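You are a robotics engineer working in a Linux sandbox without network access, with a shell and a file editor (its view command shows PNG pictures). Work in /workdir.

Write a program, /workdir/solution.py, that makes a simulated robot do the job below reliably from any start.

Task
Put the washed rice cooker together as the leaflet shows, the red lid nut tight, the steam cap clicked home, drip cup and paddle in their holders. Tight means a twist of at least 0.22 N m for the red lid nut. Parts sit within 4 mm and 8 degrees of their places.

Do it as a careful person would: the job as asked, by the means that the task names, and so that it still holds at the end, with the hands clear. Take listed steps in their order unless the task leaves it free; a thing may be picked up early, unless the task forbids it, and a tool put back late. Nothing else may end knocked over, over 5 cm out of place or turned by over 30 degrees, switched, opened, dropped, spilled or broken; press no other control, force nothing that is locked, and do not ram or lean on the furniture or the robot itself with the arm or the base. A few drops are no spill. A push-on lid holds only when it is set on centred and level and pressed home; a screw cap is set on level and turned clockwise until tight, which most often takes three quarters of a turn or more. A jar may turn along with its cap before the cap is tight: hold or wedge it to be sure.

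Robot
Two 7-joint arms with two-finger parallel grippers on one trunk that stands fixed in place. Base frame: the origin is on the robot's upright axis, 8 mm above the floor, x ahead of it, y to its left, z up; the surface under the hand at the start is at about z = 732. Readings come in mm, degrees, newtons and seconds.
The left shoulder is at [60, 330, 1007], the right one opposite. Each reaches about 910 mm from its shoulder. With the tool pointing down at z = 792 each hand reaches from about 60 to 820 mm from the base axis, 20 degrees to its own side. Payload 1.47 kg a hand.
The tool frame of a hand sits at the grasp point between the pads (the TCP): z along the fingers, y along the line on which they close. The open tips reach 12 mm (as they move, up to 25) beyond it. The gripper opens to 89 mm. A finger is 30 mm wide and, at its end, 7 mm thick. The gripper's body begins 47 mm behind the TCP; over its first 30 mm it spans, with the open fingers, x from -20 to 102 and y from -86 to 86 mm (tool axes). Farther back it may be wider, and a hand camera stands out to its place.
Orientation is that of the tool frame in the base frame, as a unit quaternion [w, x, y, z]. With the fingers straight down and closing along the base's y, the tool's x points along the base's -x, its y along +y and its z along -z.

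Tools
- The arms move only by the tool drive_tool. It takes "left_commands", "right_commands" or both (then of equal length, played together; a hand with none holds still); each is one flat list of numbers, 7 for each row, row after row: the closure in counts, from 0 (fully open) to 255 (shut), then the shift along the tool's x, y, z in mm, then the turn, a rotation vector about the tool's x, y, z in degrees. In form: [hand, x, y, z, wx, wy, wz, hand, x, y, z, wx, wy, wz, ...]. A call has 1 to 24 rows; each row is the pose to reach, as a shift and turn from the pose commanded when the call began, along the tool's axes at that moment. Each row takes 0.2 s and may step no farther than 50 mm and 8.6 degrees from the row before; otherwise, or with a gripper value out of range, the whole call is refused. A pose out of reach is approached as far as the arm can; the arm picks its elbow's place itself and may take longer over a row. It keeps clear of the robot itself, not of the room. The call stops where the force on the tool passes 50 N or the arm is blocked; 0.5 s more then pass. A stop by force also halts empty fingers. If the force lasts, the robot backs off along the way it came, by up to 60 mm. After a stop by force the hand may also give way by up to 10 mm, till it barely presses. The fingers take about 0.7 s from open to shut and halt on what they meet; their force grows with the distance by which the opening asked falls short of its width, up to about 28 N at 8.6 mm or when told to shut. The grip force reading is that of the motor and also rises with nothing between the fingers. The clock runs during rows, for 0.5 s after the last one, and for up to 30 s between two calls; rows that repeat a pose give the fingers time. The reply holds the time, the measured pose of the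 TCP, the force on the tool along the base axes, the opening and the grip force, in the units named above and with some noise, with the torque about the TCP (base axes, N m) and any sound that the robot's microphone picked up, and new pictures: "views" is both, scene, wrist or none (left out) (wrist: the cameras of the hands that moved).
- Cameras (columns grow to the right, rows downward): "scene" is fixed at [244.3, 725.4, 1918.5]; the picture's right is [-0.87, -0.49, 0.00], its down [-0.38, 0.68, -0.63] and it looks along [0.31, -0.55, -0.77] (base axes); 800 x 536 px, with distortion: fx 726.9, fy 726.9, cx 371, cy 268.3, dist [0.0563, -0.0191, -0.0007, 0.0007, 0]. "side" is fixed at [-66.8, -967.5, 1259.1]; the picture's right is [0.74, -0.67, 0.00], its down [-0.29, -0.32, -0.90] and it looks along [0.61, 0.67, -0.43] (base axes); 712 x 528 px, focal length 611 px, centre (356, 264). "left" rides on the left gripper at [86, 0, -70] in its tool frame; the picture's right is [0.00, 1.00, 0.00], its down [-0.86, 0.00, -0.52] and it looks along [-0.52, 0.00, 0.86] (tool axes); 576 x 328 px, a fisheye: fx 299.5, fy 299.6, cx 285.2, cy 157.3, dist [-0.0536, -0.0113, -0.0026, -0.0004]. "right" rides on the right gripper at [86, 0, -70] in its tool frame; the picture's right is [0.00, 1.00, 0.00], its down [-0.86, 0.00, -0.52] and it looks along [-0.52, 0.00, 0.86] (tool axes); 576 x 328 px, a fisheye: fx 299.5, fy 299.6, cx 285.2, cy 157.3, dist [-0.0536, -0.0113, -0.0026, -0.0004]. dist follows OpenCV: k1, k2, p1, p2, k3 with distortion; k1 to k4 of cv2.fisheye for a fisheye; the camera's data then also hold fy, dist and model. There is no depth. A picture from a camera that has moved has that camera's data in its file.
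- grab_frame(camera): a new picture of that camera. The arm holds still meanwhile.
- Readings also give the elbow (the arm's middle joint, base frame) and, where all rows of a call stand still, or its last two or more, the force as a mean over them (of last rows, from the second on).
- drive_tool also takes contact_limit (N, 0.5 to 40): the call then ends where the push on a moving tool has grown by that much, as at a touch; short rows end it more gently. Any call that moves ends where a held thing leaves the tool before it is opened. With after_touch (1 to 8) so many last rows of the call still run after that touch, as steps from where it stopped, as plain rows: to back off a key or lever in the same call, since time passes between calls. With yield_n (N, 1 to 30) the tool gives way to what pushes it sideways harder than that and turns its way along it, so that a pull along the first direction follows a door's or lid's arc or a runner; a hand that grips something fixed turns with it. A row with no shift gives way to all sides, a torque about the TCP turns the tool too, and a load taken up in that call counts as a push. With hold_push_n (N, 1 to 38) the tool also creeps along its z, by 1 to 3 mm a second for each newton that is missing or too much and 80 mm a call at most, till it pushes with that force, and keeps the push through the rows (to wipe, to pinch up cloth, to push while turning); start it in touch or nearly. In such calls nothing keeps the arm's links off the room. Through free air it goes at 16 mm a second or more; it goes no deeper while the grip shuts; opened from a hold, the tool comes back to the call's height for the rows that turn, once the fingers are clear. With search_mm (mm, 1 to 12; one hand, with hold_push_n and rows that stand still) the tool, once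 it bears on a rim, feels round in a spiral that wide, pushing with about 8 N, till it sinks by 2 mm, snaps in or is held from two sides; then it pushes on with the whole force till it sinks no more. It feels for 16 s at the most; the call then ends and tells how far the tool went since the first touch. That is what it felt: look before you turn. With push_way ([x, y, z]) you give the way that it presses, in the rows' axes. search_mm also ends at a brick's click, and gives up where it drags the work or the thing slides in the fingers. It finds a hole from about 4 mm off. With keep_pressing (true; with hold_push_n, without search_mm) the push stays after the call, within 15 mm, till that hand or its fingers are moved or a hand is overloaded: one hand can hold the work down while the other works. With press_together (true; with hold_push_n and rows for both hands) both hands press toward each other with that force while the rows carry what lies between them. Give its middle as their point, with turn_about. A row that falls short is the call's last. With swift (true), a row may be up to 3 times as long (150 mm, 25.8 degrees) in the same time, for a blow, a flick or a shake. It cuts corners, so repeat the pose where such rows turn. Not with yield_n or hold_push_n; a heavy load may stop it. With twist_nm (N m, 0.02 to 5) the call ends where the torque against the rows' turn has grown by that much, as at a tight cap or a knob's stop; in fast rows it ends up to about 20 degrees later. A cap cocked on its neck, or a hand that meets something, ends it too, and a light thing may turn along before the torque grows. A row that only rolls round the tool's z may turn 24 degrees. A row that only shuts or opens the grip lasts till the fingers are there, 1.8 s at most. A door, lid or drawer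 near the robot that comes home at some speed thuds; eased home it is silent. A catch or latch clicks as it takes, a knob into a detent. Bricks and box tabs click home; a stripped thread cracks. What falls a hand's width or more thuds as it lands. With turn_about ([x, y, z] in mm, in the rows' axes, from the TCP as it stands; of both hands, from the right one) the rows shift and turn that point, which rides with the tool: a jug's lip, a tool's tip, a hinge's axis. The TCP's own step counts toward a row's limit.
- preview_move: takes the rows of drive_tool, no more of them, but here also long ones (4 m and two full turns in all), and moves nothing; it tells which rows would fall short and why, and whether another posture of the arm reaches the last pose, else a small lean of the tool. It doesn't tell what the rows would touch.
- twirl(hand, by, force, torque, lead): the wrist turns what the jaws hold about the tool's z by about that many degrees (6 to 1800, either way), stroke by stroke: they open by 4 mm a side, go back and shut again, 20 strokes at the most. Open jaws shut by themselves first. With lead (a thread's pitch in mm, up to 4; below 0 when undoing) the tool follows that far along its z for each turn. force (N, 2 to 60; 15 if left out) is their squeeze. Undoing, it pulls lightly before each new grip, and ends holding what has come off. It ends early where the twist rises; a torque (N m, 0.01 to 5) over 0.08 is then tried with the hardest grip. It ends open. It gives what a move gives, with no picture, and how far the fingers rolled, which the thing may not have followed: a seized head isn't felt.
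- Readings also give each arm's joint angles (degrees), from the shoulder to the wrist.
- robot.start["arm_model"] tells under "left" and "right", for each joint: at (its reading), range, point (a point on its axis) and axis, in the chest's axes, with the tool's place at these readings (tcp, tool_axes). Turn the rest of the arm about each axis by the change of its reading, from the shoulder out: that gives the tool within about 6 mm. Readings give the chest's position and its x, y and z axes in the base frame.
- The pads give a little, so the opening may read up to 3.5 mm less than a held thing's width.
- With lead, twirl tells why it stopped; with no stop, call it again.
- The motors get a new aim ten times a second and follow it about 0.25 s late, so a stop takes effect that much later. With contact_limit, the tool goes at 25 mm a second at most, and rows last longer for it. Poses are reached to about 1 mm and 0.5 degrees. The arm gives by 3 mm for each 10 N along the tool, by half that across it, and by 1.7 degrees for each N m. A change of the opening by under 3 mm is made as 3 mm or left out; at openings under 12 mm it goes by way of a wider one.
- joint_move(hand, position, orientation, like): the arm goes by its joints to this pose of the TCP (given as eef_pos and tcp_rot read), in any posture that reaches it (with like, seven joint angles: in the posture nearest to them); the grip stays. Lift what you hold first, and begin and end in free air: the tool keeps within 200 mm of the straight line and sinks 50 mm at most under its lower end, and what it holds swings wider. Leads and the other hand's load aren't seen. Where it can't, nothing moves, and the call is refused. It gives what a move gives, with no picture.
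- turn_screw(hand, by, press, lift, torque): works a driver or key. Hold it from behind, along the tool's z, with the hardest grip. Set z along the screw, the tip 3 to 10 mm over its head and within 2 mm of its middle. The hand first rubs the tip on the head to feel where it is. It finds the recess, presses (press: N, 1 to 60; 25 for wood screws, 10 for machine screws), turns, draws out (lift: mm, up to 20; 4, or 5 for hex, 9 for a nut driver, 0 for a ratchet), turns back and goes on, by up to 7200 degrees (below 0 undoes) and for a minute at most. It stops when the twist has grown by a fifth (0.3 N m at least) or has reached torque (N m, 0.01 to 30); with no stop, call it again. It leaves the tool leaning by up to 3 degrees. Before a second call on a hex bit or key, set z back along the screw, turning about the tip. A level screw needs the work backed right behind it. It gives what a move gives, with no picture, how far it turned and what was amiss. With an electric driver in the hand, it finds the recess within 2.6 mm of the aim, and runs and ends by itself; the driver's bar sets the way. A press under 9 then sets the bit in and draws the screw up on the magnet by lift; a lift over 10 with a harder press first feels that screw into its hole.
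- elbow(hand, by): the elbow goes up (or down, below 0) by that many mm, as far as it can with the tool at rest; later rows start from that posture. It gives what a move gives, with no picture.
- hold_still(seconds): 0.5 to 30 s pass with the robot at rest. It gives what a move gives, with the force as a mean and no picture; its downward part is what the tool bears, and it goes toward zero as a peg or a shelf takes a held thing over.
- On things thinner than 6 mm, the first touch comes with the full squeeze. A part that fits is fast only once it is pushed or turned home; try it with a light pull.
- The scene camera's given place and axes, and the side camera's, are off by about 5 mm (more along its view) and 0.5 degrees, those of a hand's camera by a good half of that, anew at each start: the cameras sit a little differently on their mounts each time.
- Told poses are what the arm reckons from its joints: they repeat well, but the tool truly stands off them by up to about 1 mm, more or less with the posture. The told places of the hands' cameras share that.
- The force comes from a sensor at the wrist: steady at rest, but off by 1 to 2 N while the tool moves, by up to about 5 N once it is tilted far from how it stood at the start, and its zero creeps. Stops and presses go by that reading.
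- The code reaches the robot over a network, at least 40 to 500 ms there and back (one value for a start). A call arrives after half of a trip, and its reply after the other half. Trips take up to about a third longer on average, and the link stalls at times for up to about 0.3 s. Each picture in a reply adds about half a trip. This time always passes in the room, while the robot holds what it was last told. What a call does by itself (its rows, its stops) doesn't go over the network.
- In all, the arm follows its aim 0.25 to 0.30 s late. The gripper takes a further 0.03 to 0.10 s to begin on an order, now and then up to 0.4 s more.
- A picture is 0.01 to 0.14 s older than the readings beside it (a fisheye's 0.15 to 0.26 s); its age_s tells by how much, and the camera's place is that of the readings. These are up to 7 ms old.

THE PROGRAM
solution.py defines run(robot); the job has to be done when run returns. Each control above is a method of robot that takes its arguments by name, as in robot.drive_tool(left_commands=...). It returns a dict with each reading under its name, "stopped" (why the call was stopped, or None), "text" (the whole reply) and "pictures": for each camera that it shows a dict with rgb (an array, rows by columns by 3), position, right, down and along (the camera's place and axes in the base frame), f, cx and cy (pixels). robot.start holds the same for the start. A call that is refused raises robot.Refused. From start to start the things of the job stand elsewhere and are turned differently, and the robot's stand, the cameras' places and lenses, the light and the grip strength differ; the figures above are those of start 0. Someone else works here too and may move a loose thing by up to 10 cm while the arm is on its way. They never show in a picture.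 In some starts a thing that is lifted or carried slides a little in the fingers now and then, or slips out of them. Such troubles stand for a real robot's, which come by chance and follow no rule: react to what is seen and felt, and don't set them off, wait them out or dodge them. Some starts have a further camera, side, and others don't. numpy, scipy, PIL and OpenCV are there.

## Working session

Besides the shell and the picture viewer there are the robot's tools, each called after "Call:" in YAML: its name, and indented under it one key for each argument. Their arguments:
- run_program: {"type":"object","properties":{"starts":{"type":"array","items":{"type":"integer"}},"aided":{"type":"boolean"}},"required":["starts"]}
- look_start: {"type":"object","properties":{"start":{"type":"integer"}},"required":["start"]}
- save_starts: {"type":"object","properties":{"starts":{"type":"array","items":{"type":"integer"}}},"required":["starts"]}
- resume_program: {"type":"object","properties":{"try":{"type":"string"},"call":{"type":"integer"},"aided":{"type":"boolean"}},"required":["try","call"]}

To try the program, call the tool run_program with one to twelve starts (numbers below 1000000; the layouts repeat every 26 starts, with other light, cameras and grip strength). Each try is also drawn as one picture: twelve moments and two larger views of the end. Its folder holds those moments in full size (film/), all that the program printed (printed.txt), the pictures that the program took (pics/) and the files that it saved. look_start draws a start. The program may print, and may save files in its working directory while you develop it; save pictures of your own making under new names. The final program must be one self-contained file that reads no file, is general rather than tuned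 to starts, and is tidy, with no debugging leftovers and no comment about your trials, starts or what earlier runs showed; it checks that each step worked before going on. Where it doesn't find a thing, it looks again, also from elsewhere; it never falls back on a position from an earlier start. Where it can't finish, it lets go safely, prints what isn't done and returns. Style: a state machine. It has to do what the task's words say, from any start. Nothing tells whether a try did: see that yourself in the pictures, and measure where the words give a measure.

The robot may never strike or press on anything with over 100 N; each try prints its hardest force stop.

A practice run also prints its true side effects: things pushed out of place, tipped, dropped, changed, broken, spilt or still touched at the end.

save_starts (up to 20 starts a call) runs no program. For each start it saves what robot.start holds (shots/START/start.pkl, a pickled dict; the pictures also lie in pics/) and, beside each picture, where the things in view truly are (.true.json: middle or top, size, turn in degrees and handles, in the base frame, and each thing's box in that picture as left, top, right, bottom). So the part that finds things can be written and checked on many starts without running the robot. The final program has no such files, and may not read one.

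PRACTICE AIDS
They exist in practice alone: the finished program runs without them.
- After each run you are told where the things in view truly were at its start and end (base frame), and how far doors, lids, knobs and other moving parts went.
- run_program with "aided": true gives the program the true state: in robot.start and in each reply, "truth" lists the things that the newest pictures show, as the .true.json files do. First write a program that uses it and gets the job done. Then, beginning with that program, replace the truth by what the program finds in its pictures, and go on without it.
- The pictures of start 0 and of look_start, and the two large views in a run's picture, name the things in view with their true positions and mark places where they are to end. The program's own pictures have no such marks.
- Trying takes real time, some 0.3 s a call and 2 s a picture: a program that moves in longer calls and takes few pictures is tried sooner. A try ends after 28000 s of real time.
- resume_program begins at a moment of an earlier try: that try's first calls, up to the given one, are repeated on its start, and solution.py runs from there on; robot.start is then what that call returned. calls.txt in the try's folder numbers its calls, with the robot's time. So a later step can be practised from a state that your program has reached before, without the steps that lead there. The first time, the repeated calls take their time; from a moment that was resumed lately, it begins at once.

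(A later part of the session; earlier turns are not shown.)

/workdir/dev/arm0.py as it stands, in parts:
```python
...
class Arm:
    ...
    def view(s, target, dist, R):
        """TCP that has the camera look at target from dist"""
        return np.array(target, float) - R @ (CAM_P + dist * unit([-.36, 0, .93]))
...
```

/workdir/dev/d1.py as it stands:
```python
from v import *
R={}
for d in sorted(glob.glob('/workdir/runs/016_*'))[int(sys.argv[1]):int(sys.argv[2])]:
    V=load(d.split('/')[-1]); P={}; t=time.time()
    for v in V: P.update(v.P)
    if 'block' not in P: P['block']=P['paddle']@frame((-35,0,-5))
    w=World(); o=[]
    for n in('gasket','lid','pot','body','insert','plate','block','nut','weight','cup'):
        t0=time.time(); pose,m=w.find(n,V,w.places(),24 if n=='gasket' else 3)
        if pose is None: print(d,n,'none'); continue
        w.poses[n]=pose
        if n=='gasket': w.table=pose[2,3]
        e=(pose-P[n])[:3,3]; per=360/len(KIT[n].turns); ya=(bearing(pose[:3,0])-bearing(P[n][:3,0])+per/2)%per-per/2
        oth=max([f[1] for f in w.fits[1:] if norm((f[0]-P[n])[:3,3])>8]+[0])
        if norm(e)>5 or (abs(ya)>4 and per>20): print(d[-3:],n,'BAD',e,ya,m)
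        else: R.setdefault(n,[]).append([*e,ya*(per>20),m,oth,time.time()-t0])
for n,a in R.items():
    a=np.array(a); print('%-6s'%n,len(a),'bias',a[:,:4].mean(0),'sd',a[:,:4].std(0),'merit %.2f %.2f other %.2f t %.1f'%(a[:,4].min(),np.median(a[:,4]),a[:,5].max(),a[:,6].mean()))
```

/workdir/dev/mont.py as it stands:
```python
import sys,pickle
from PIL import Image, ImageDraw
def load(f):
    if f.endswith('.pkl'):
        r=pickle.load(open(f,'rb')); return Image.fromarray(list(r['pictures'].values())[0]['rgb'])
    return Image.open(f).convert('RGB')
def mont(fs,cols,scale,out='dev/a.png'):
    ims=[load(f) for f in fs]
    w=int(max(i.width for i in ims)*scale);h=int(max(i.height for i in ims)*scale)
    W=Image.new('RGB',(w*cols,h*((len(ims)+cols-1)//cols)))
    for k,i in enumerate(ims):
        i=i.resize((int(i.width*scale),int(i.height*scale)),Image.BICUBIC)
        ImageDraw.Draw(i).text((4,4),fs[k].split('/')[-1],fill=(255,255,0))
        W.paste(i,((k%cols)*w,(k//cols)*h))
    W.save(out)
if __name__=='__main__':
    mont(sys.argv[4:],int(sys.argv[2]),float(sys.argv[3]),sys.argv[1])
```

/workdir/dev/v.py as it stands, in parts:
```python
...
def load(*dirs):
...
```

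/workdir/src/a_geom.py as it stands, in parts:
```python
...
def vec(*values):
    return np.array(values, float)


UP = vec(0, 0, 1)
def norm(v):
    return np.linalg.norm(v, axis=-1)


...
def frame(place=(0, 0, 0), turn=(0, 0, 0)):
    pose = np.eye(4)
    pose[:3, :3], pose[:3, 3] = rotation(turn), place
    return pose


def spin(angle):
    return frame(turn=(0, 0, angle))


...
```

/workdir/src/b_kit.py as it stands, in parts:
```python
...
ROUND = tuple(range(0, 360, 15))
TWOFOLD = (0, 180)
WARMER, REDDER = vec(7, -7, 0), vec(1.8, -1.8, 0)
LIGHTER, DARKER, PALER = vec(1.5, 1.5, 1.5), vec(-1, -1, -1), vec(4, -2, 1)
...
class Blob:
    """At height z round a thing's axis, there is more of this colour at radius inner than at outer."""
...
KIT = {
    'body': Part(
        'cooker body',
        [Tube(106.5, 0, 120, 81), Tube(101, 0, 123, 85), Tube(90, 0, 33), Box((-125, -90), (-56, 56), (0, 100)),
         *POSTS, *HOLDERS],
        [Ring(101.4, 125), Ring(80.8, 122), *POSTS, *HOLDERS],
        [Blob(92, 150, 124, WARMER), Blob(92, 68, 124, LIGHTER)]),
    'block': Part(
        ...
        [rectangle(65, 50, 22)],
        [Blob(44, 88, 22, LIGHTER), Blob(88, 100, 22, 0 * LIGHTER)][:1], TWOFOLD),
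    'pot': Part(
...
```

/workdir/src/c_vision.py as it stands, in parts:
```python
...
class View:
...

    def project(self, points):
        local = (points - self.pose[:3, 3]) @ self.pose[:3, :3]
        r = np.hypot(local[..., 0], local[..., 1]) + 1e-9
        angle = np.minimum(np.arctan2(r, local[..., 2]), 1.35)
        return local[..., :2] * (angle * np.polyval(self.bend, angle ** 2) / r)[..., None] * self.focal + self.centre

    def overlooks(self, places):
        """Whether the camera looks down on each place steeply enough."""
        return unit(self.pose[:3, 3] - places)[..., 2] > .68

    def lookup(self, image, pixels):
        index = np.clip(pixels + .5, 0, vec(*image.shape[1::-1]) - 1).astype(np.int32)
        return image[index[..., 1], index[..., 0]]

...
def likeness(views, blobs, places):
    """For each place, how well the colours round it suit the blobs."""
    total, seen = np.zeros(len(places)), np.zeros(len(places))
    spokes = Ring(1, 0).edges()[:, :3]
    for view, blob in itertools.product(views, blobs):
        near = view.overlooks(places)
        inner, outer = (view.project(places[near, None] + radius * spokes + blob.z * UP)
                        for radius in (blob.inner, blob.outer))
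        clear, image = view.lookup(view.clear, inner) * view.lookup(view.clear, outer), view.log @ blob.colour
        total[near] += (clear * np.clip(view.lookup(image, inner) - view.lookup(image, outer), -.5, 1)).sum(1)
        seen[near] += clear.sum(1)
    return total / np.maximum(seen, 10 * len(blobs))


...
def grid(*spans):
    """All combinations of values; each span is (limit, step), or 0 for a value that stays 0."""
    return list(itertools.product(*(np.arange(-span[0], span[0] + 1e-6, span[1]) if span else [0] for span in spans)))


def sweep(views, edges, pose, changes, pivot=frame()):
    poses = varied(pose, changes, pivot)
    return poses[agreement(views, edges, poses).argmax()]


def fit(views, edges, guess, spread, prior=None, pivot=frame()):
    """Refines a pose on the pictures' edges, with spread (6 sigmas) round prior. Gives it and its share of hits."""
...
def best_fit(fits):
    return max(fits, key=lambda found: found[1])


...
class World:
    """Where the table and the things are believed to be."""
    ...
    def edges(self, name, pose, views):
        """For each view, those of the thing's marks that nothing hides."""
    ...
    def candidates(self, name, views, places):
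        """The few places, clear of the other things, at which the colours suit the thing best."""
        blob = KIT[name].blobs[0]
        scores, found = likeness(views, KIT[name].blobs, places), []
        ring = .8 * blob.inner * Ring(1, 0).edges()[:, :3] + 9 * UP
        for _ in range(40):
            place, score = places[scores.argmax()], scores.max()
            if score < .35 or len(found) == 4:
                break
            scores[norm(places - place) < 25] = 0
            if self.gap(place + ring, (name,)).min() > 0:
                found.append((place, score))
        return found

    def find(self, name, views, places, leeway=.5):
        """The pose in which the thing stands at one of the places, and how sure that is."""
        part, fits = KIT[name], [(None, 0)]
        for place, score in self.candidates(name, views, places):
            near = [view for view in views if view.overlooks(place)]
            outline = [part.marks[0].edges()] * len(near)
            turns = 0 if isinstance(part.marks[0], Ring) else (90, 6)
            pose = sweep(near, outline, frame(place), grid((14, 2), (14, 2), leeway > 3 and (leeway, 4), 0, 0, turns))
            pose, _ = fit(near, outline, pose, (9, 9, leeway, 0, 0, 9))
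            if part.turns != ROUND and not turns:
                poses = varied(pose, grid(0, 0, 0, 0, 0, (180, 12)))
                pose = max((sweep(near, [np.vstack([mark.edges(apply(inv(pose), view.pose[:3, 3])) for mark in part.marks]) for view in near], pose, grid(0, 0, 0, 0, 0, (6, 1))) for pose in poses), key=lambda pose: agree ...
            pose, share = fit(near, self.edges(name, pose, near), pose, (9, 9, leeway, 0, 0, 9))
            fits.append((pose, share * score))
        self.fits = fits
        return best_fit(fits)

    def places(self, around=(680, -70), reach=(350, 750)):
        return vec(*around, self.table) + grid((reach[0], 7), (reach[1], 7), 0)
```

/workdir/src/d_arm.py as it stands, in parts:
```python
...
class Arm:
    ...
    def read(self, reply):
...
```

```bash
cd /workdir && python - <<'E'
s=open('/workdir/src/c_vision.py').read()
a=s.index("    def find(self"); b=s.index("    def places(self")
s=s[:a]+'''    def find(self, name, views, places, leeway=1):
        """The pose in which the thing stands at one of the places, and how sure that is."""
        part, fits = KIT[name], [(None, 0)]
        marks = [mark.edges(1e4 * UP) for mark in part.marks]
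        angular = not isinstance(part.marks[0], Ring)
        span = (min(.6 * (part.blobs[0].outer - part.blobs[0].inner), 25), 2.5)
        for place, score in self.candidates(name, views, places):
            near = [view for view in views if view.overlooks(place)]
            if score < best_fit(fits)[1]:
                break
            outline, spread = marks[:1] * len(near), (9, 9, leeway, 0, 0, 9)
            pose = sweep(near, outline, frame(place), grid(span, span, leeway > 4 and (leeway, 4), 0, 0, angular and (90, 6)))
            pose, _ = fit(near, outline, pose, spread)
            if part.turns != ROUND and not angular:
                pose = sweep(near, [np.vstack(marks[1:])] * len(near), pose, grid(0, 0, 0, 0, 0, (180, 1)))
            pose, share = fit(near, self.edges(name, pose, near), pose, spread)
            fits.append((pose, share * score))
        self.fits = fits
        return best_fit(fits)

'''+s[b:]
s=s.replace('''        total[near] += (clear * np.clip(view.lookup(image, inner) - view.lookup(image, outer), -.5, 1)).sum(1)
''','''        excess = np.clip(view.lookup(image, inner) - view.lookup(image, outer), -.5, 1)
        total[near] += (clear * excess * view.lookup(view.bare, outer)).sum(1)
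''')
s=s.replace('''    def project(self, points):''','''        warmth = cv2.blur(self.log @ WARMER, (5, 5))
        self.bare = np.clip(1.9 - warmth + np.percentile(warmth[self.clear > 0], 15), .5, 1)

    def project(self, points):''').replace("0)\n\n        warmth","0)\n        warmth")
open('/workdir/src/c_vision.py','w').write(s)
s=open('/workdir/src/b_kit.py').read()
s=s.replace("[Blob(44, 88, 22, LIGHTER), Blob(88, 100, 22, 0 * LIGHTER)][:1]","[Blob(44, 88, 22, BLUER)]").replace("WARMER, REDDER = vec(7, -7, 0), vec(1.8, -1.8, 0)","WARMER, REDDER, BLUER = vec(7, -7, 0), vec(1.8, -1.8, 0), vec(0, -4, 8)")
s=s.replace("[Blob(92, 150, 124, WARMER), Blob(92, 68, 124, LIGHTER)]","[Blob(92, 150, 124, WARMER)]")
open('/workdir/src/b_kit.py','w').write(s)
E
sed -i 's/            if score < best_fit(fits)\[1\]:/            if score < best_fit(fits)[1] * 0:/' src/c_vision.py
(python dev/d1.py 0 6 > /tmp/o1 & python dev/d1.py 6 12 > /tmp/o2; wait; cat /tmp/o1 /tmp/o2)
```

```text
106 block BAD [ 304.47 -902.12    2.68] 72.31300718478758 0.285741647084554
gasket 6 bias [0.35 0.92 0.19 0.  ] sd [0.51 0.73 0.94 0.  ] merit 0.71 0.88 other 0.28 t 0.8
lid    6 bias [0.   0.79 0.92 0.08] sd [0.39 0.77 1.61 0.31] merit 0.91 0.93 other 0.40 t 1.1
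pot    6 bias [0.53 0.42 0.09 0.03] sd [0.78 0.82 1.04 0.39] merit 0.63 0.72 other 0.35 t 0.7
body   6 bias [ 0.32  0.23  0.01 -0.21] sd [0.37 0.51 0.83 0.26] merit 0.57 0.60 other 0.27 t 0.9
insert 6 bias [ 0.67  0.6  -0.04  0.  ] sd [0.59 0.6  1.24 0.  ] merit 0.79 0.88 other 0.21 t 0.7
plate  6 bias [-0.07  0.53 -0.2   0.08] sd [0.46 0.7  1.06 0.37] merit 0.90 0.92 other 0.35 t 0.7
block  5 bias [ 0.24  0.85 -0.44 -0.18] sd [0.72 0.92 0.4  0.29] merit 0.58 0.66 other 0.47 t 2.5
nut    6 bias [ 0.76  0.68 -0.24  0.  ] sd [0.7  0.53 1.32 0.  ] merit 0.66 0.74 other 0.29 t 0.3
weight 6 bias [0.68 0.5  0.26 0.  ] sd [1.01 0.61 1.45 0.  ] merit 0.57 0.68 other 0.42 t 0.6
cup    6 bias [ 0.06 -0.16  0.34 -1.25] sd [0.92 0.91 0.96 1.02] merit 0.60 0.68 other 0.32 t 1.2
gasket 6 bias [ 0.42  0.57 -0.11  0.  ] sd [0.83 1.19 0.72 0.  ] merit 0.75 0.82 other 0.28 t 0.9
lid    6 bias [0.66 0.98 0.78 0.28] sd [0.73 1.32 1.24 0.35] merit 0.90 0.94 other 0.38 t 1.0
pot    6 bias [ 0.19  0.52 -0.16  0.02] sd [0.73 0.88 0.75 0.44] merit 0.73 0.76 other 0.25 t 0.6
body   6 bias [ 0.35 -0.21 -0.07 -0.19] sd [0.44 0.68 0.77 0.24] merit 0.58 0.64 other 0.29 t 0.9
insert 6 bias [ 0.03  0.42 -0.49  0.  ] sd [0.44 0.62 1.43 0.  ] merit 0.73 0.85 other 0.17 t 0.7
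plate  6 bias [ 0.28  0.78 -0.31  0.24] sd [0.77 1.11 0.96 0.17] merit 0.87 0.92 other 0.37 t 0.7
block  6 bias [ 0.14  0.82 -0.41  0.15] sd [0.48 1.18 0.79 0.39] merit 0.64 0.81 other 0.42 t 2.7
nut    6 bias [ 0.01  0.32 -0.16  0.  ] sd [0.46 0.98 0.97 0.  ] merit 0.69 0.77 other 0.25 t 0.3
weight 6 bias [0.12 0.21 1.03 0.  ] sd [0.76 0.63 1.55 0.  ] merit 0.55 0.70 other 0.33 t 0.6
cup    6 bias [ 0.1   0.32  0.82 -0.83] sd [1.08 1.89 1.45 0.86] merit 0.56 0.73 other 0.38 t 1.2
```

```bash
cd /workdir && cat > dev/d2.py <<'E'
from v import *
for d in sorted(glob.glob('/workdir/runs/016_*')):
    V=load(d.split('/')[-1]); P={}
    for v in V: P.update(v.P)
    if 'block' not in P: P['block']=P['paddle']@frame((-35,0,-5))
    w=World(); w.table=P['body'][2,3]; o=d[-3:]
    for n in('block','nut','weight','cup'):
        w.poses={k:p for k,p in P.items() if k not in('cap','pin','paddle',n)}
        o+=' %s '%n+' '.join('%.2f%s'%(s,'*%d'%norm(p-P[n][:3,3]) if norm(p-P[n][:3,3])<45 else '') for p,s in w.candidates(n,V,w.places()))
    print(o, [np.round(likeness(V,KIT[n].blobs,np.array([(P['block']@spin(t)@KIT[n].on_block)[:3,3] for t in TWOFOLD])),2) for n in('cap','pin')])
E
python dev/d2.py; python dev/mont.py dev/a.png 4 0.7 runs/016_start106/0[0123]*.pkl
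```

```text
100 block 0.62*17 0.62 0.59*18 0.57 nut 0.79*9 0.38 weight 0.94*4 0.52 0.51 0.50 cup 0.83*10 0.81*21 0.74 0.68 [array([1.  , 0.24]), array([0.99, 0.11])]
101 block 0.87*21 0.76*16 0.54*43 0.49*26 nut 0.98*2 0.37*23 weight 0.97*1 0.52 0.48 0.43 cup 1.00*8 0.99*18 0.72 0.70 [array([0.89, 0.41]), array([ 0.8 , -0.02])]
102 block 0.75*35 0.73*21 0.56 0.53*26 nut 0.87*5 0.41 0.38*23 weight 0.92*5 0.55 0.50 0.49 cup 0.95*21 0.92*8 0.75 0.69 [array([0.78, 0.42]), array([ 0.66, -0.07])]
103 block 0.67*19 0.63*17 0.57 0.54 nut 0.70*10 0.41 weight 0.97*3 0.58 0.52 0.48 cup 0.99*2 0.85*26 0.75 0.73 [array([0.98, 0.33]), array([0.97, 0.06])]
104 block 0.61 0.60*18 0.60 0.55 nut 1.00*5 0.40*20 0.37 weight 0.88*3 0.54 0.52 0.50 cup 0.84*14 0.80*24 0.75 0.74 [array([0.94, 0.43]), array([ 0.97, -0.08])]
106 block 0.57 0.57 0.53 0.51 nut 0.72*6 0.36 weight 0.96*2 0.49 0.49 0.48 cup 1.00*12 0.98*17 0.78*20 0.74 [array([0.88, 0.25]), array([0.95, 0.1 ])]
108 block 0.78*19 0.74*16 0.61 0.58 nut 0.78*3 0.38 0.35 weight 1.00*3 0.48 0.47 0.47 cup 1.00*20 1.00*8 0.81*22 0.74 [array([0.78, 0.27]), array([0.85, 0.04])]
110 block 0.87*7 0.79*21 0.63 0.61*30 nut 0.77*6 0.38*19 weight 0.96*4 0.54 0.52 0.50 cup 0.98*9 0.78 0.76*19 0.70 [array([ 0.94, -0.02]), array([0.99, 0.07])]
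114 block 0.66*20 0.61*36 0.51 0.50*10 nut 0.83*5 0.35 weight 0.83*4 0.56 0.52 0.50 cup 0.99*6 0.75 0.73*23 0.71 [array([0.97, 0.28]), array([ 0.99, -0.05])]
116 block 0.81*17 0.73*20 0.63 0.58 nut 0.99*8 0.44*19 0.42*18 0.38 weight 0.93*2 0.50 0.50 0.50 cup 0.92*16 0.71 0.68 0.67 [array([0.95, 0.38]), array([ 1.  , -0.09])]
118 block 0.90*14 0.90*21 0.60 0.57*39 nut 0.88*1 weight 1.00*5 0.46 0.43 0.43 cup 1.00*6 0.89*20 0.75 0.71 [array([0.81, 0.2 ]), array([ 0.76, -0.01])]
119 block 0.86*5 0.79*20 0.65*26 0.63*40 nut 0.72*6 0.46*24 0.37 0.36 weight 0.95*3 0.54 0.52 0.51 cup 1.00*6 0.96*20 0.71 0.63 [array([ 0.95, -0.03]), array([0.94, 0.07])]
```

View /workdir/dev/a.png

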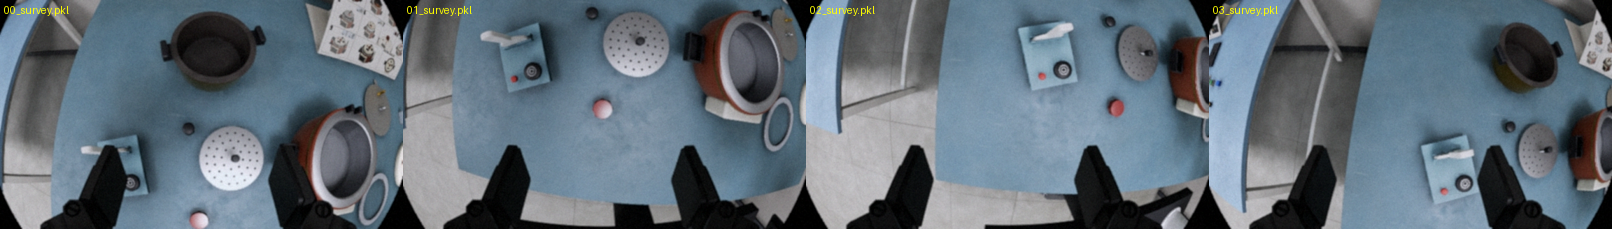

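```bash
cd /workdir && sed -i 's/np.percentile(warmth\[self.clear > 0\], 15), .5, 1)/np.percentile(warmth[self.clear > 0], 25), .25, 1)/; s/score < .35 or len(found) == 4/score < .3 or len(found) == 5/; s/part.blobs\[0\].inner), 25), 2.5)/part.blobs[0].inner), 27.5), 2.5)/' src/c_vision.py; sed -i 's/vec(0, -4, 8)/vec(-2, 2, 7)/' src/b_kit.py; python dev/d2.py | cut -c1-170
```

```text
100 block 0.65 0.64*18 0.62 0.62*17 0.61 nut 0.79*9 0.35*16 0.33 weight 0.94*4 0.53 0.50 0.49 0.47 cup 0.83*10 0.81*21 0.70 0.67 0.60 [array([1.  , 0.24]), array([1.  , 0
101 block 0.87*21 0.74*16 0.61 0.54 0.53 nut 0.98*2 0.35*23 0.33 0.31 weight 0.97*1 0.53 0.45 0.43 0.43 cup 1.00*8 0.99*18 0.69 0.68 0.58 [array([0.91, 0.41]), array([ 0.
102 block 0.72*35 0.67*21 0.60 0.59 0.55*26 nut 0.87*5 0.37*21 0.35*20 0.32 0.32 weight 0.92*5 0.48 0.47 0.47 0.44 cup 0.95*21 0.92*8 0.68 0.65 0.61 [array([0.86, 0.44]),
103 block 0.67*19 0.65 0.61*18 0.56 0.55 nut 0.70*10 0.34*17 0.31 0.30*18 weight 0.97*3 0.53 0.50 0.49 0.45 cup 0.99*2 0.86*26 0.71 0.67 0.56 [array([1.  , 0.33]), array(
104 block 0.65 0.58 0.56 0.56 0.55 nut 1.00*5 0.41*20 0.30 weight 0.89*3 0.51 0.49 0.44 0.43 cup 0.84*14 0.80*24 0.71 0.69 0.57 [array([0.94, 0.43]), array([ 0.97, -0.09]
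106 block 0.62 0.61*21 0.61 0.60 0.60 nut 0.72*6 weight 0.96*2 0.49 0.48 0.47 0.44 cup 1.00*12 0.98*17 0.78*20 0.68 0.67 [array([0.88, 0.25]), array([0.95, 0.11])]
108 block 0.72*19 0.67*31 0.63 0.62 0.60 nut 0.78*3 0.38 0.34 weight 1.00*3 0.49 0.49 0.48 0.41 cup 1.00*20 1.00*8 0.81*22 0.74 0.67 [array([0.81, 0.27]), array([0.92, 0.
110 block 0.82*7 0.76*21 0.61 0.60 0.59*36 nut 0.77*6 0.39*19 0.31*21 weight 0.96*4 0.51 0.49 0.46 0.45 cup 0.98*9 0.76*19 0.72 0.67 0.60 [array([ 0.94, -0.02]), array([0
114 block 0.61*36 0.59 0.59 0.58 0.58*20 nut 0.83*5 weight 0.83*4 0.52 0.48 0.47 0.47 cup 0.99*6 0.73*23 0.69 0.67 0.63 [array([0.98, 0.28]), array([ 0.99, -0.05])]
116 block 0.81*17 0.79*20 0.61 0.60 0.57 nut 0.99*8 0.44*19 0.42*18 weight 0.93*2 0.49 0.48 0.43 0.40 cup 0.92*16 0.66 0.64 0.62*10 0.61 [array([0.94, 0.38]), array([ 1. 
118 block 0.91*21 0.87*14 0.58 0.58 0.57*39 nut 0.88*1 0.34 0.31 0.31 weight 1.00*5 0.43 0.41 0.40 0.40 cup 1.00*6 0.89*20 0.71 0.68 0.58 [array([0.87, 0.18]), array([ 0.
119 block 0.81*15 0.69*24 0.63 0.62*26 0.61 nut 0.73*6 0.44*24 0.35 0.31*18 weight 0.95*3 0.50 0.49 0.48 0.47 cup 1.00*6 0.97*20 0.62 0.55 [array([ 0.95, -0.04]), array([
```

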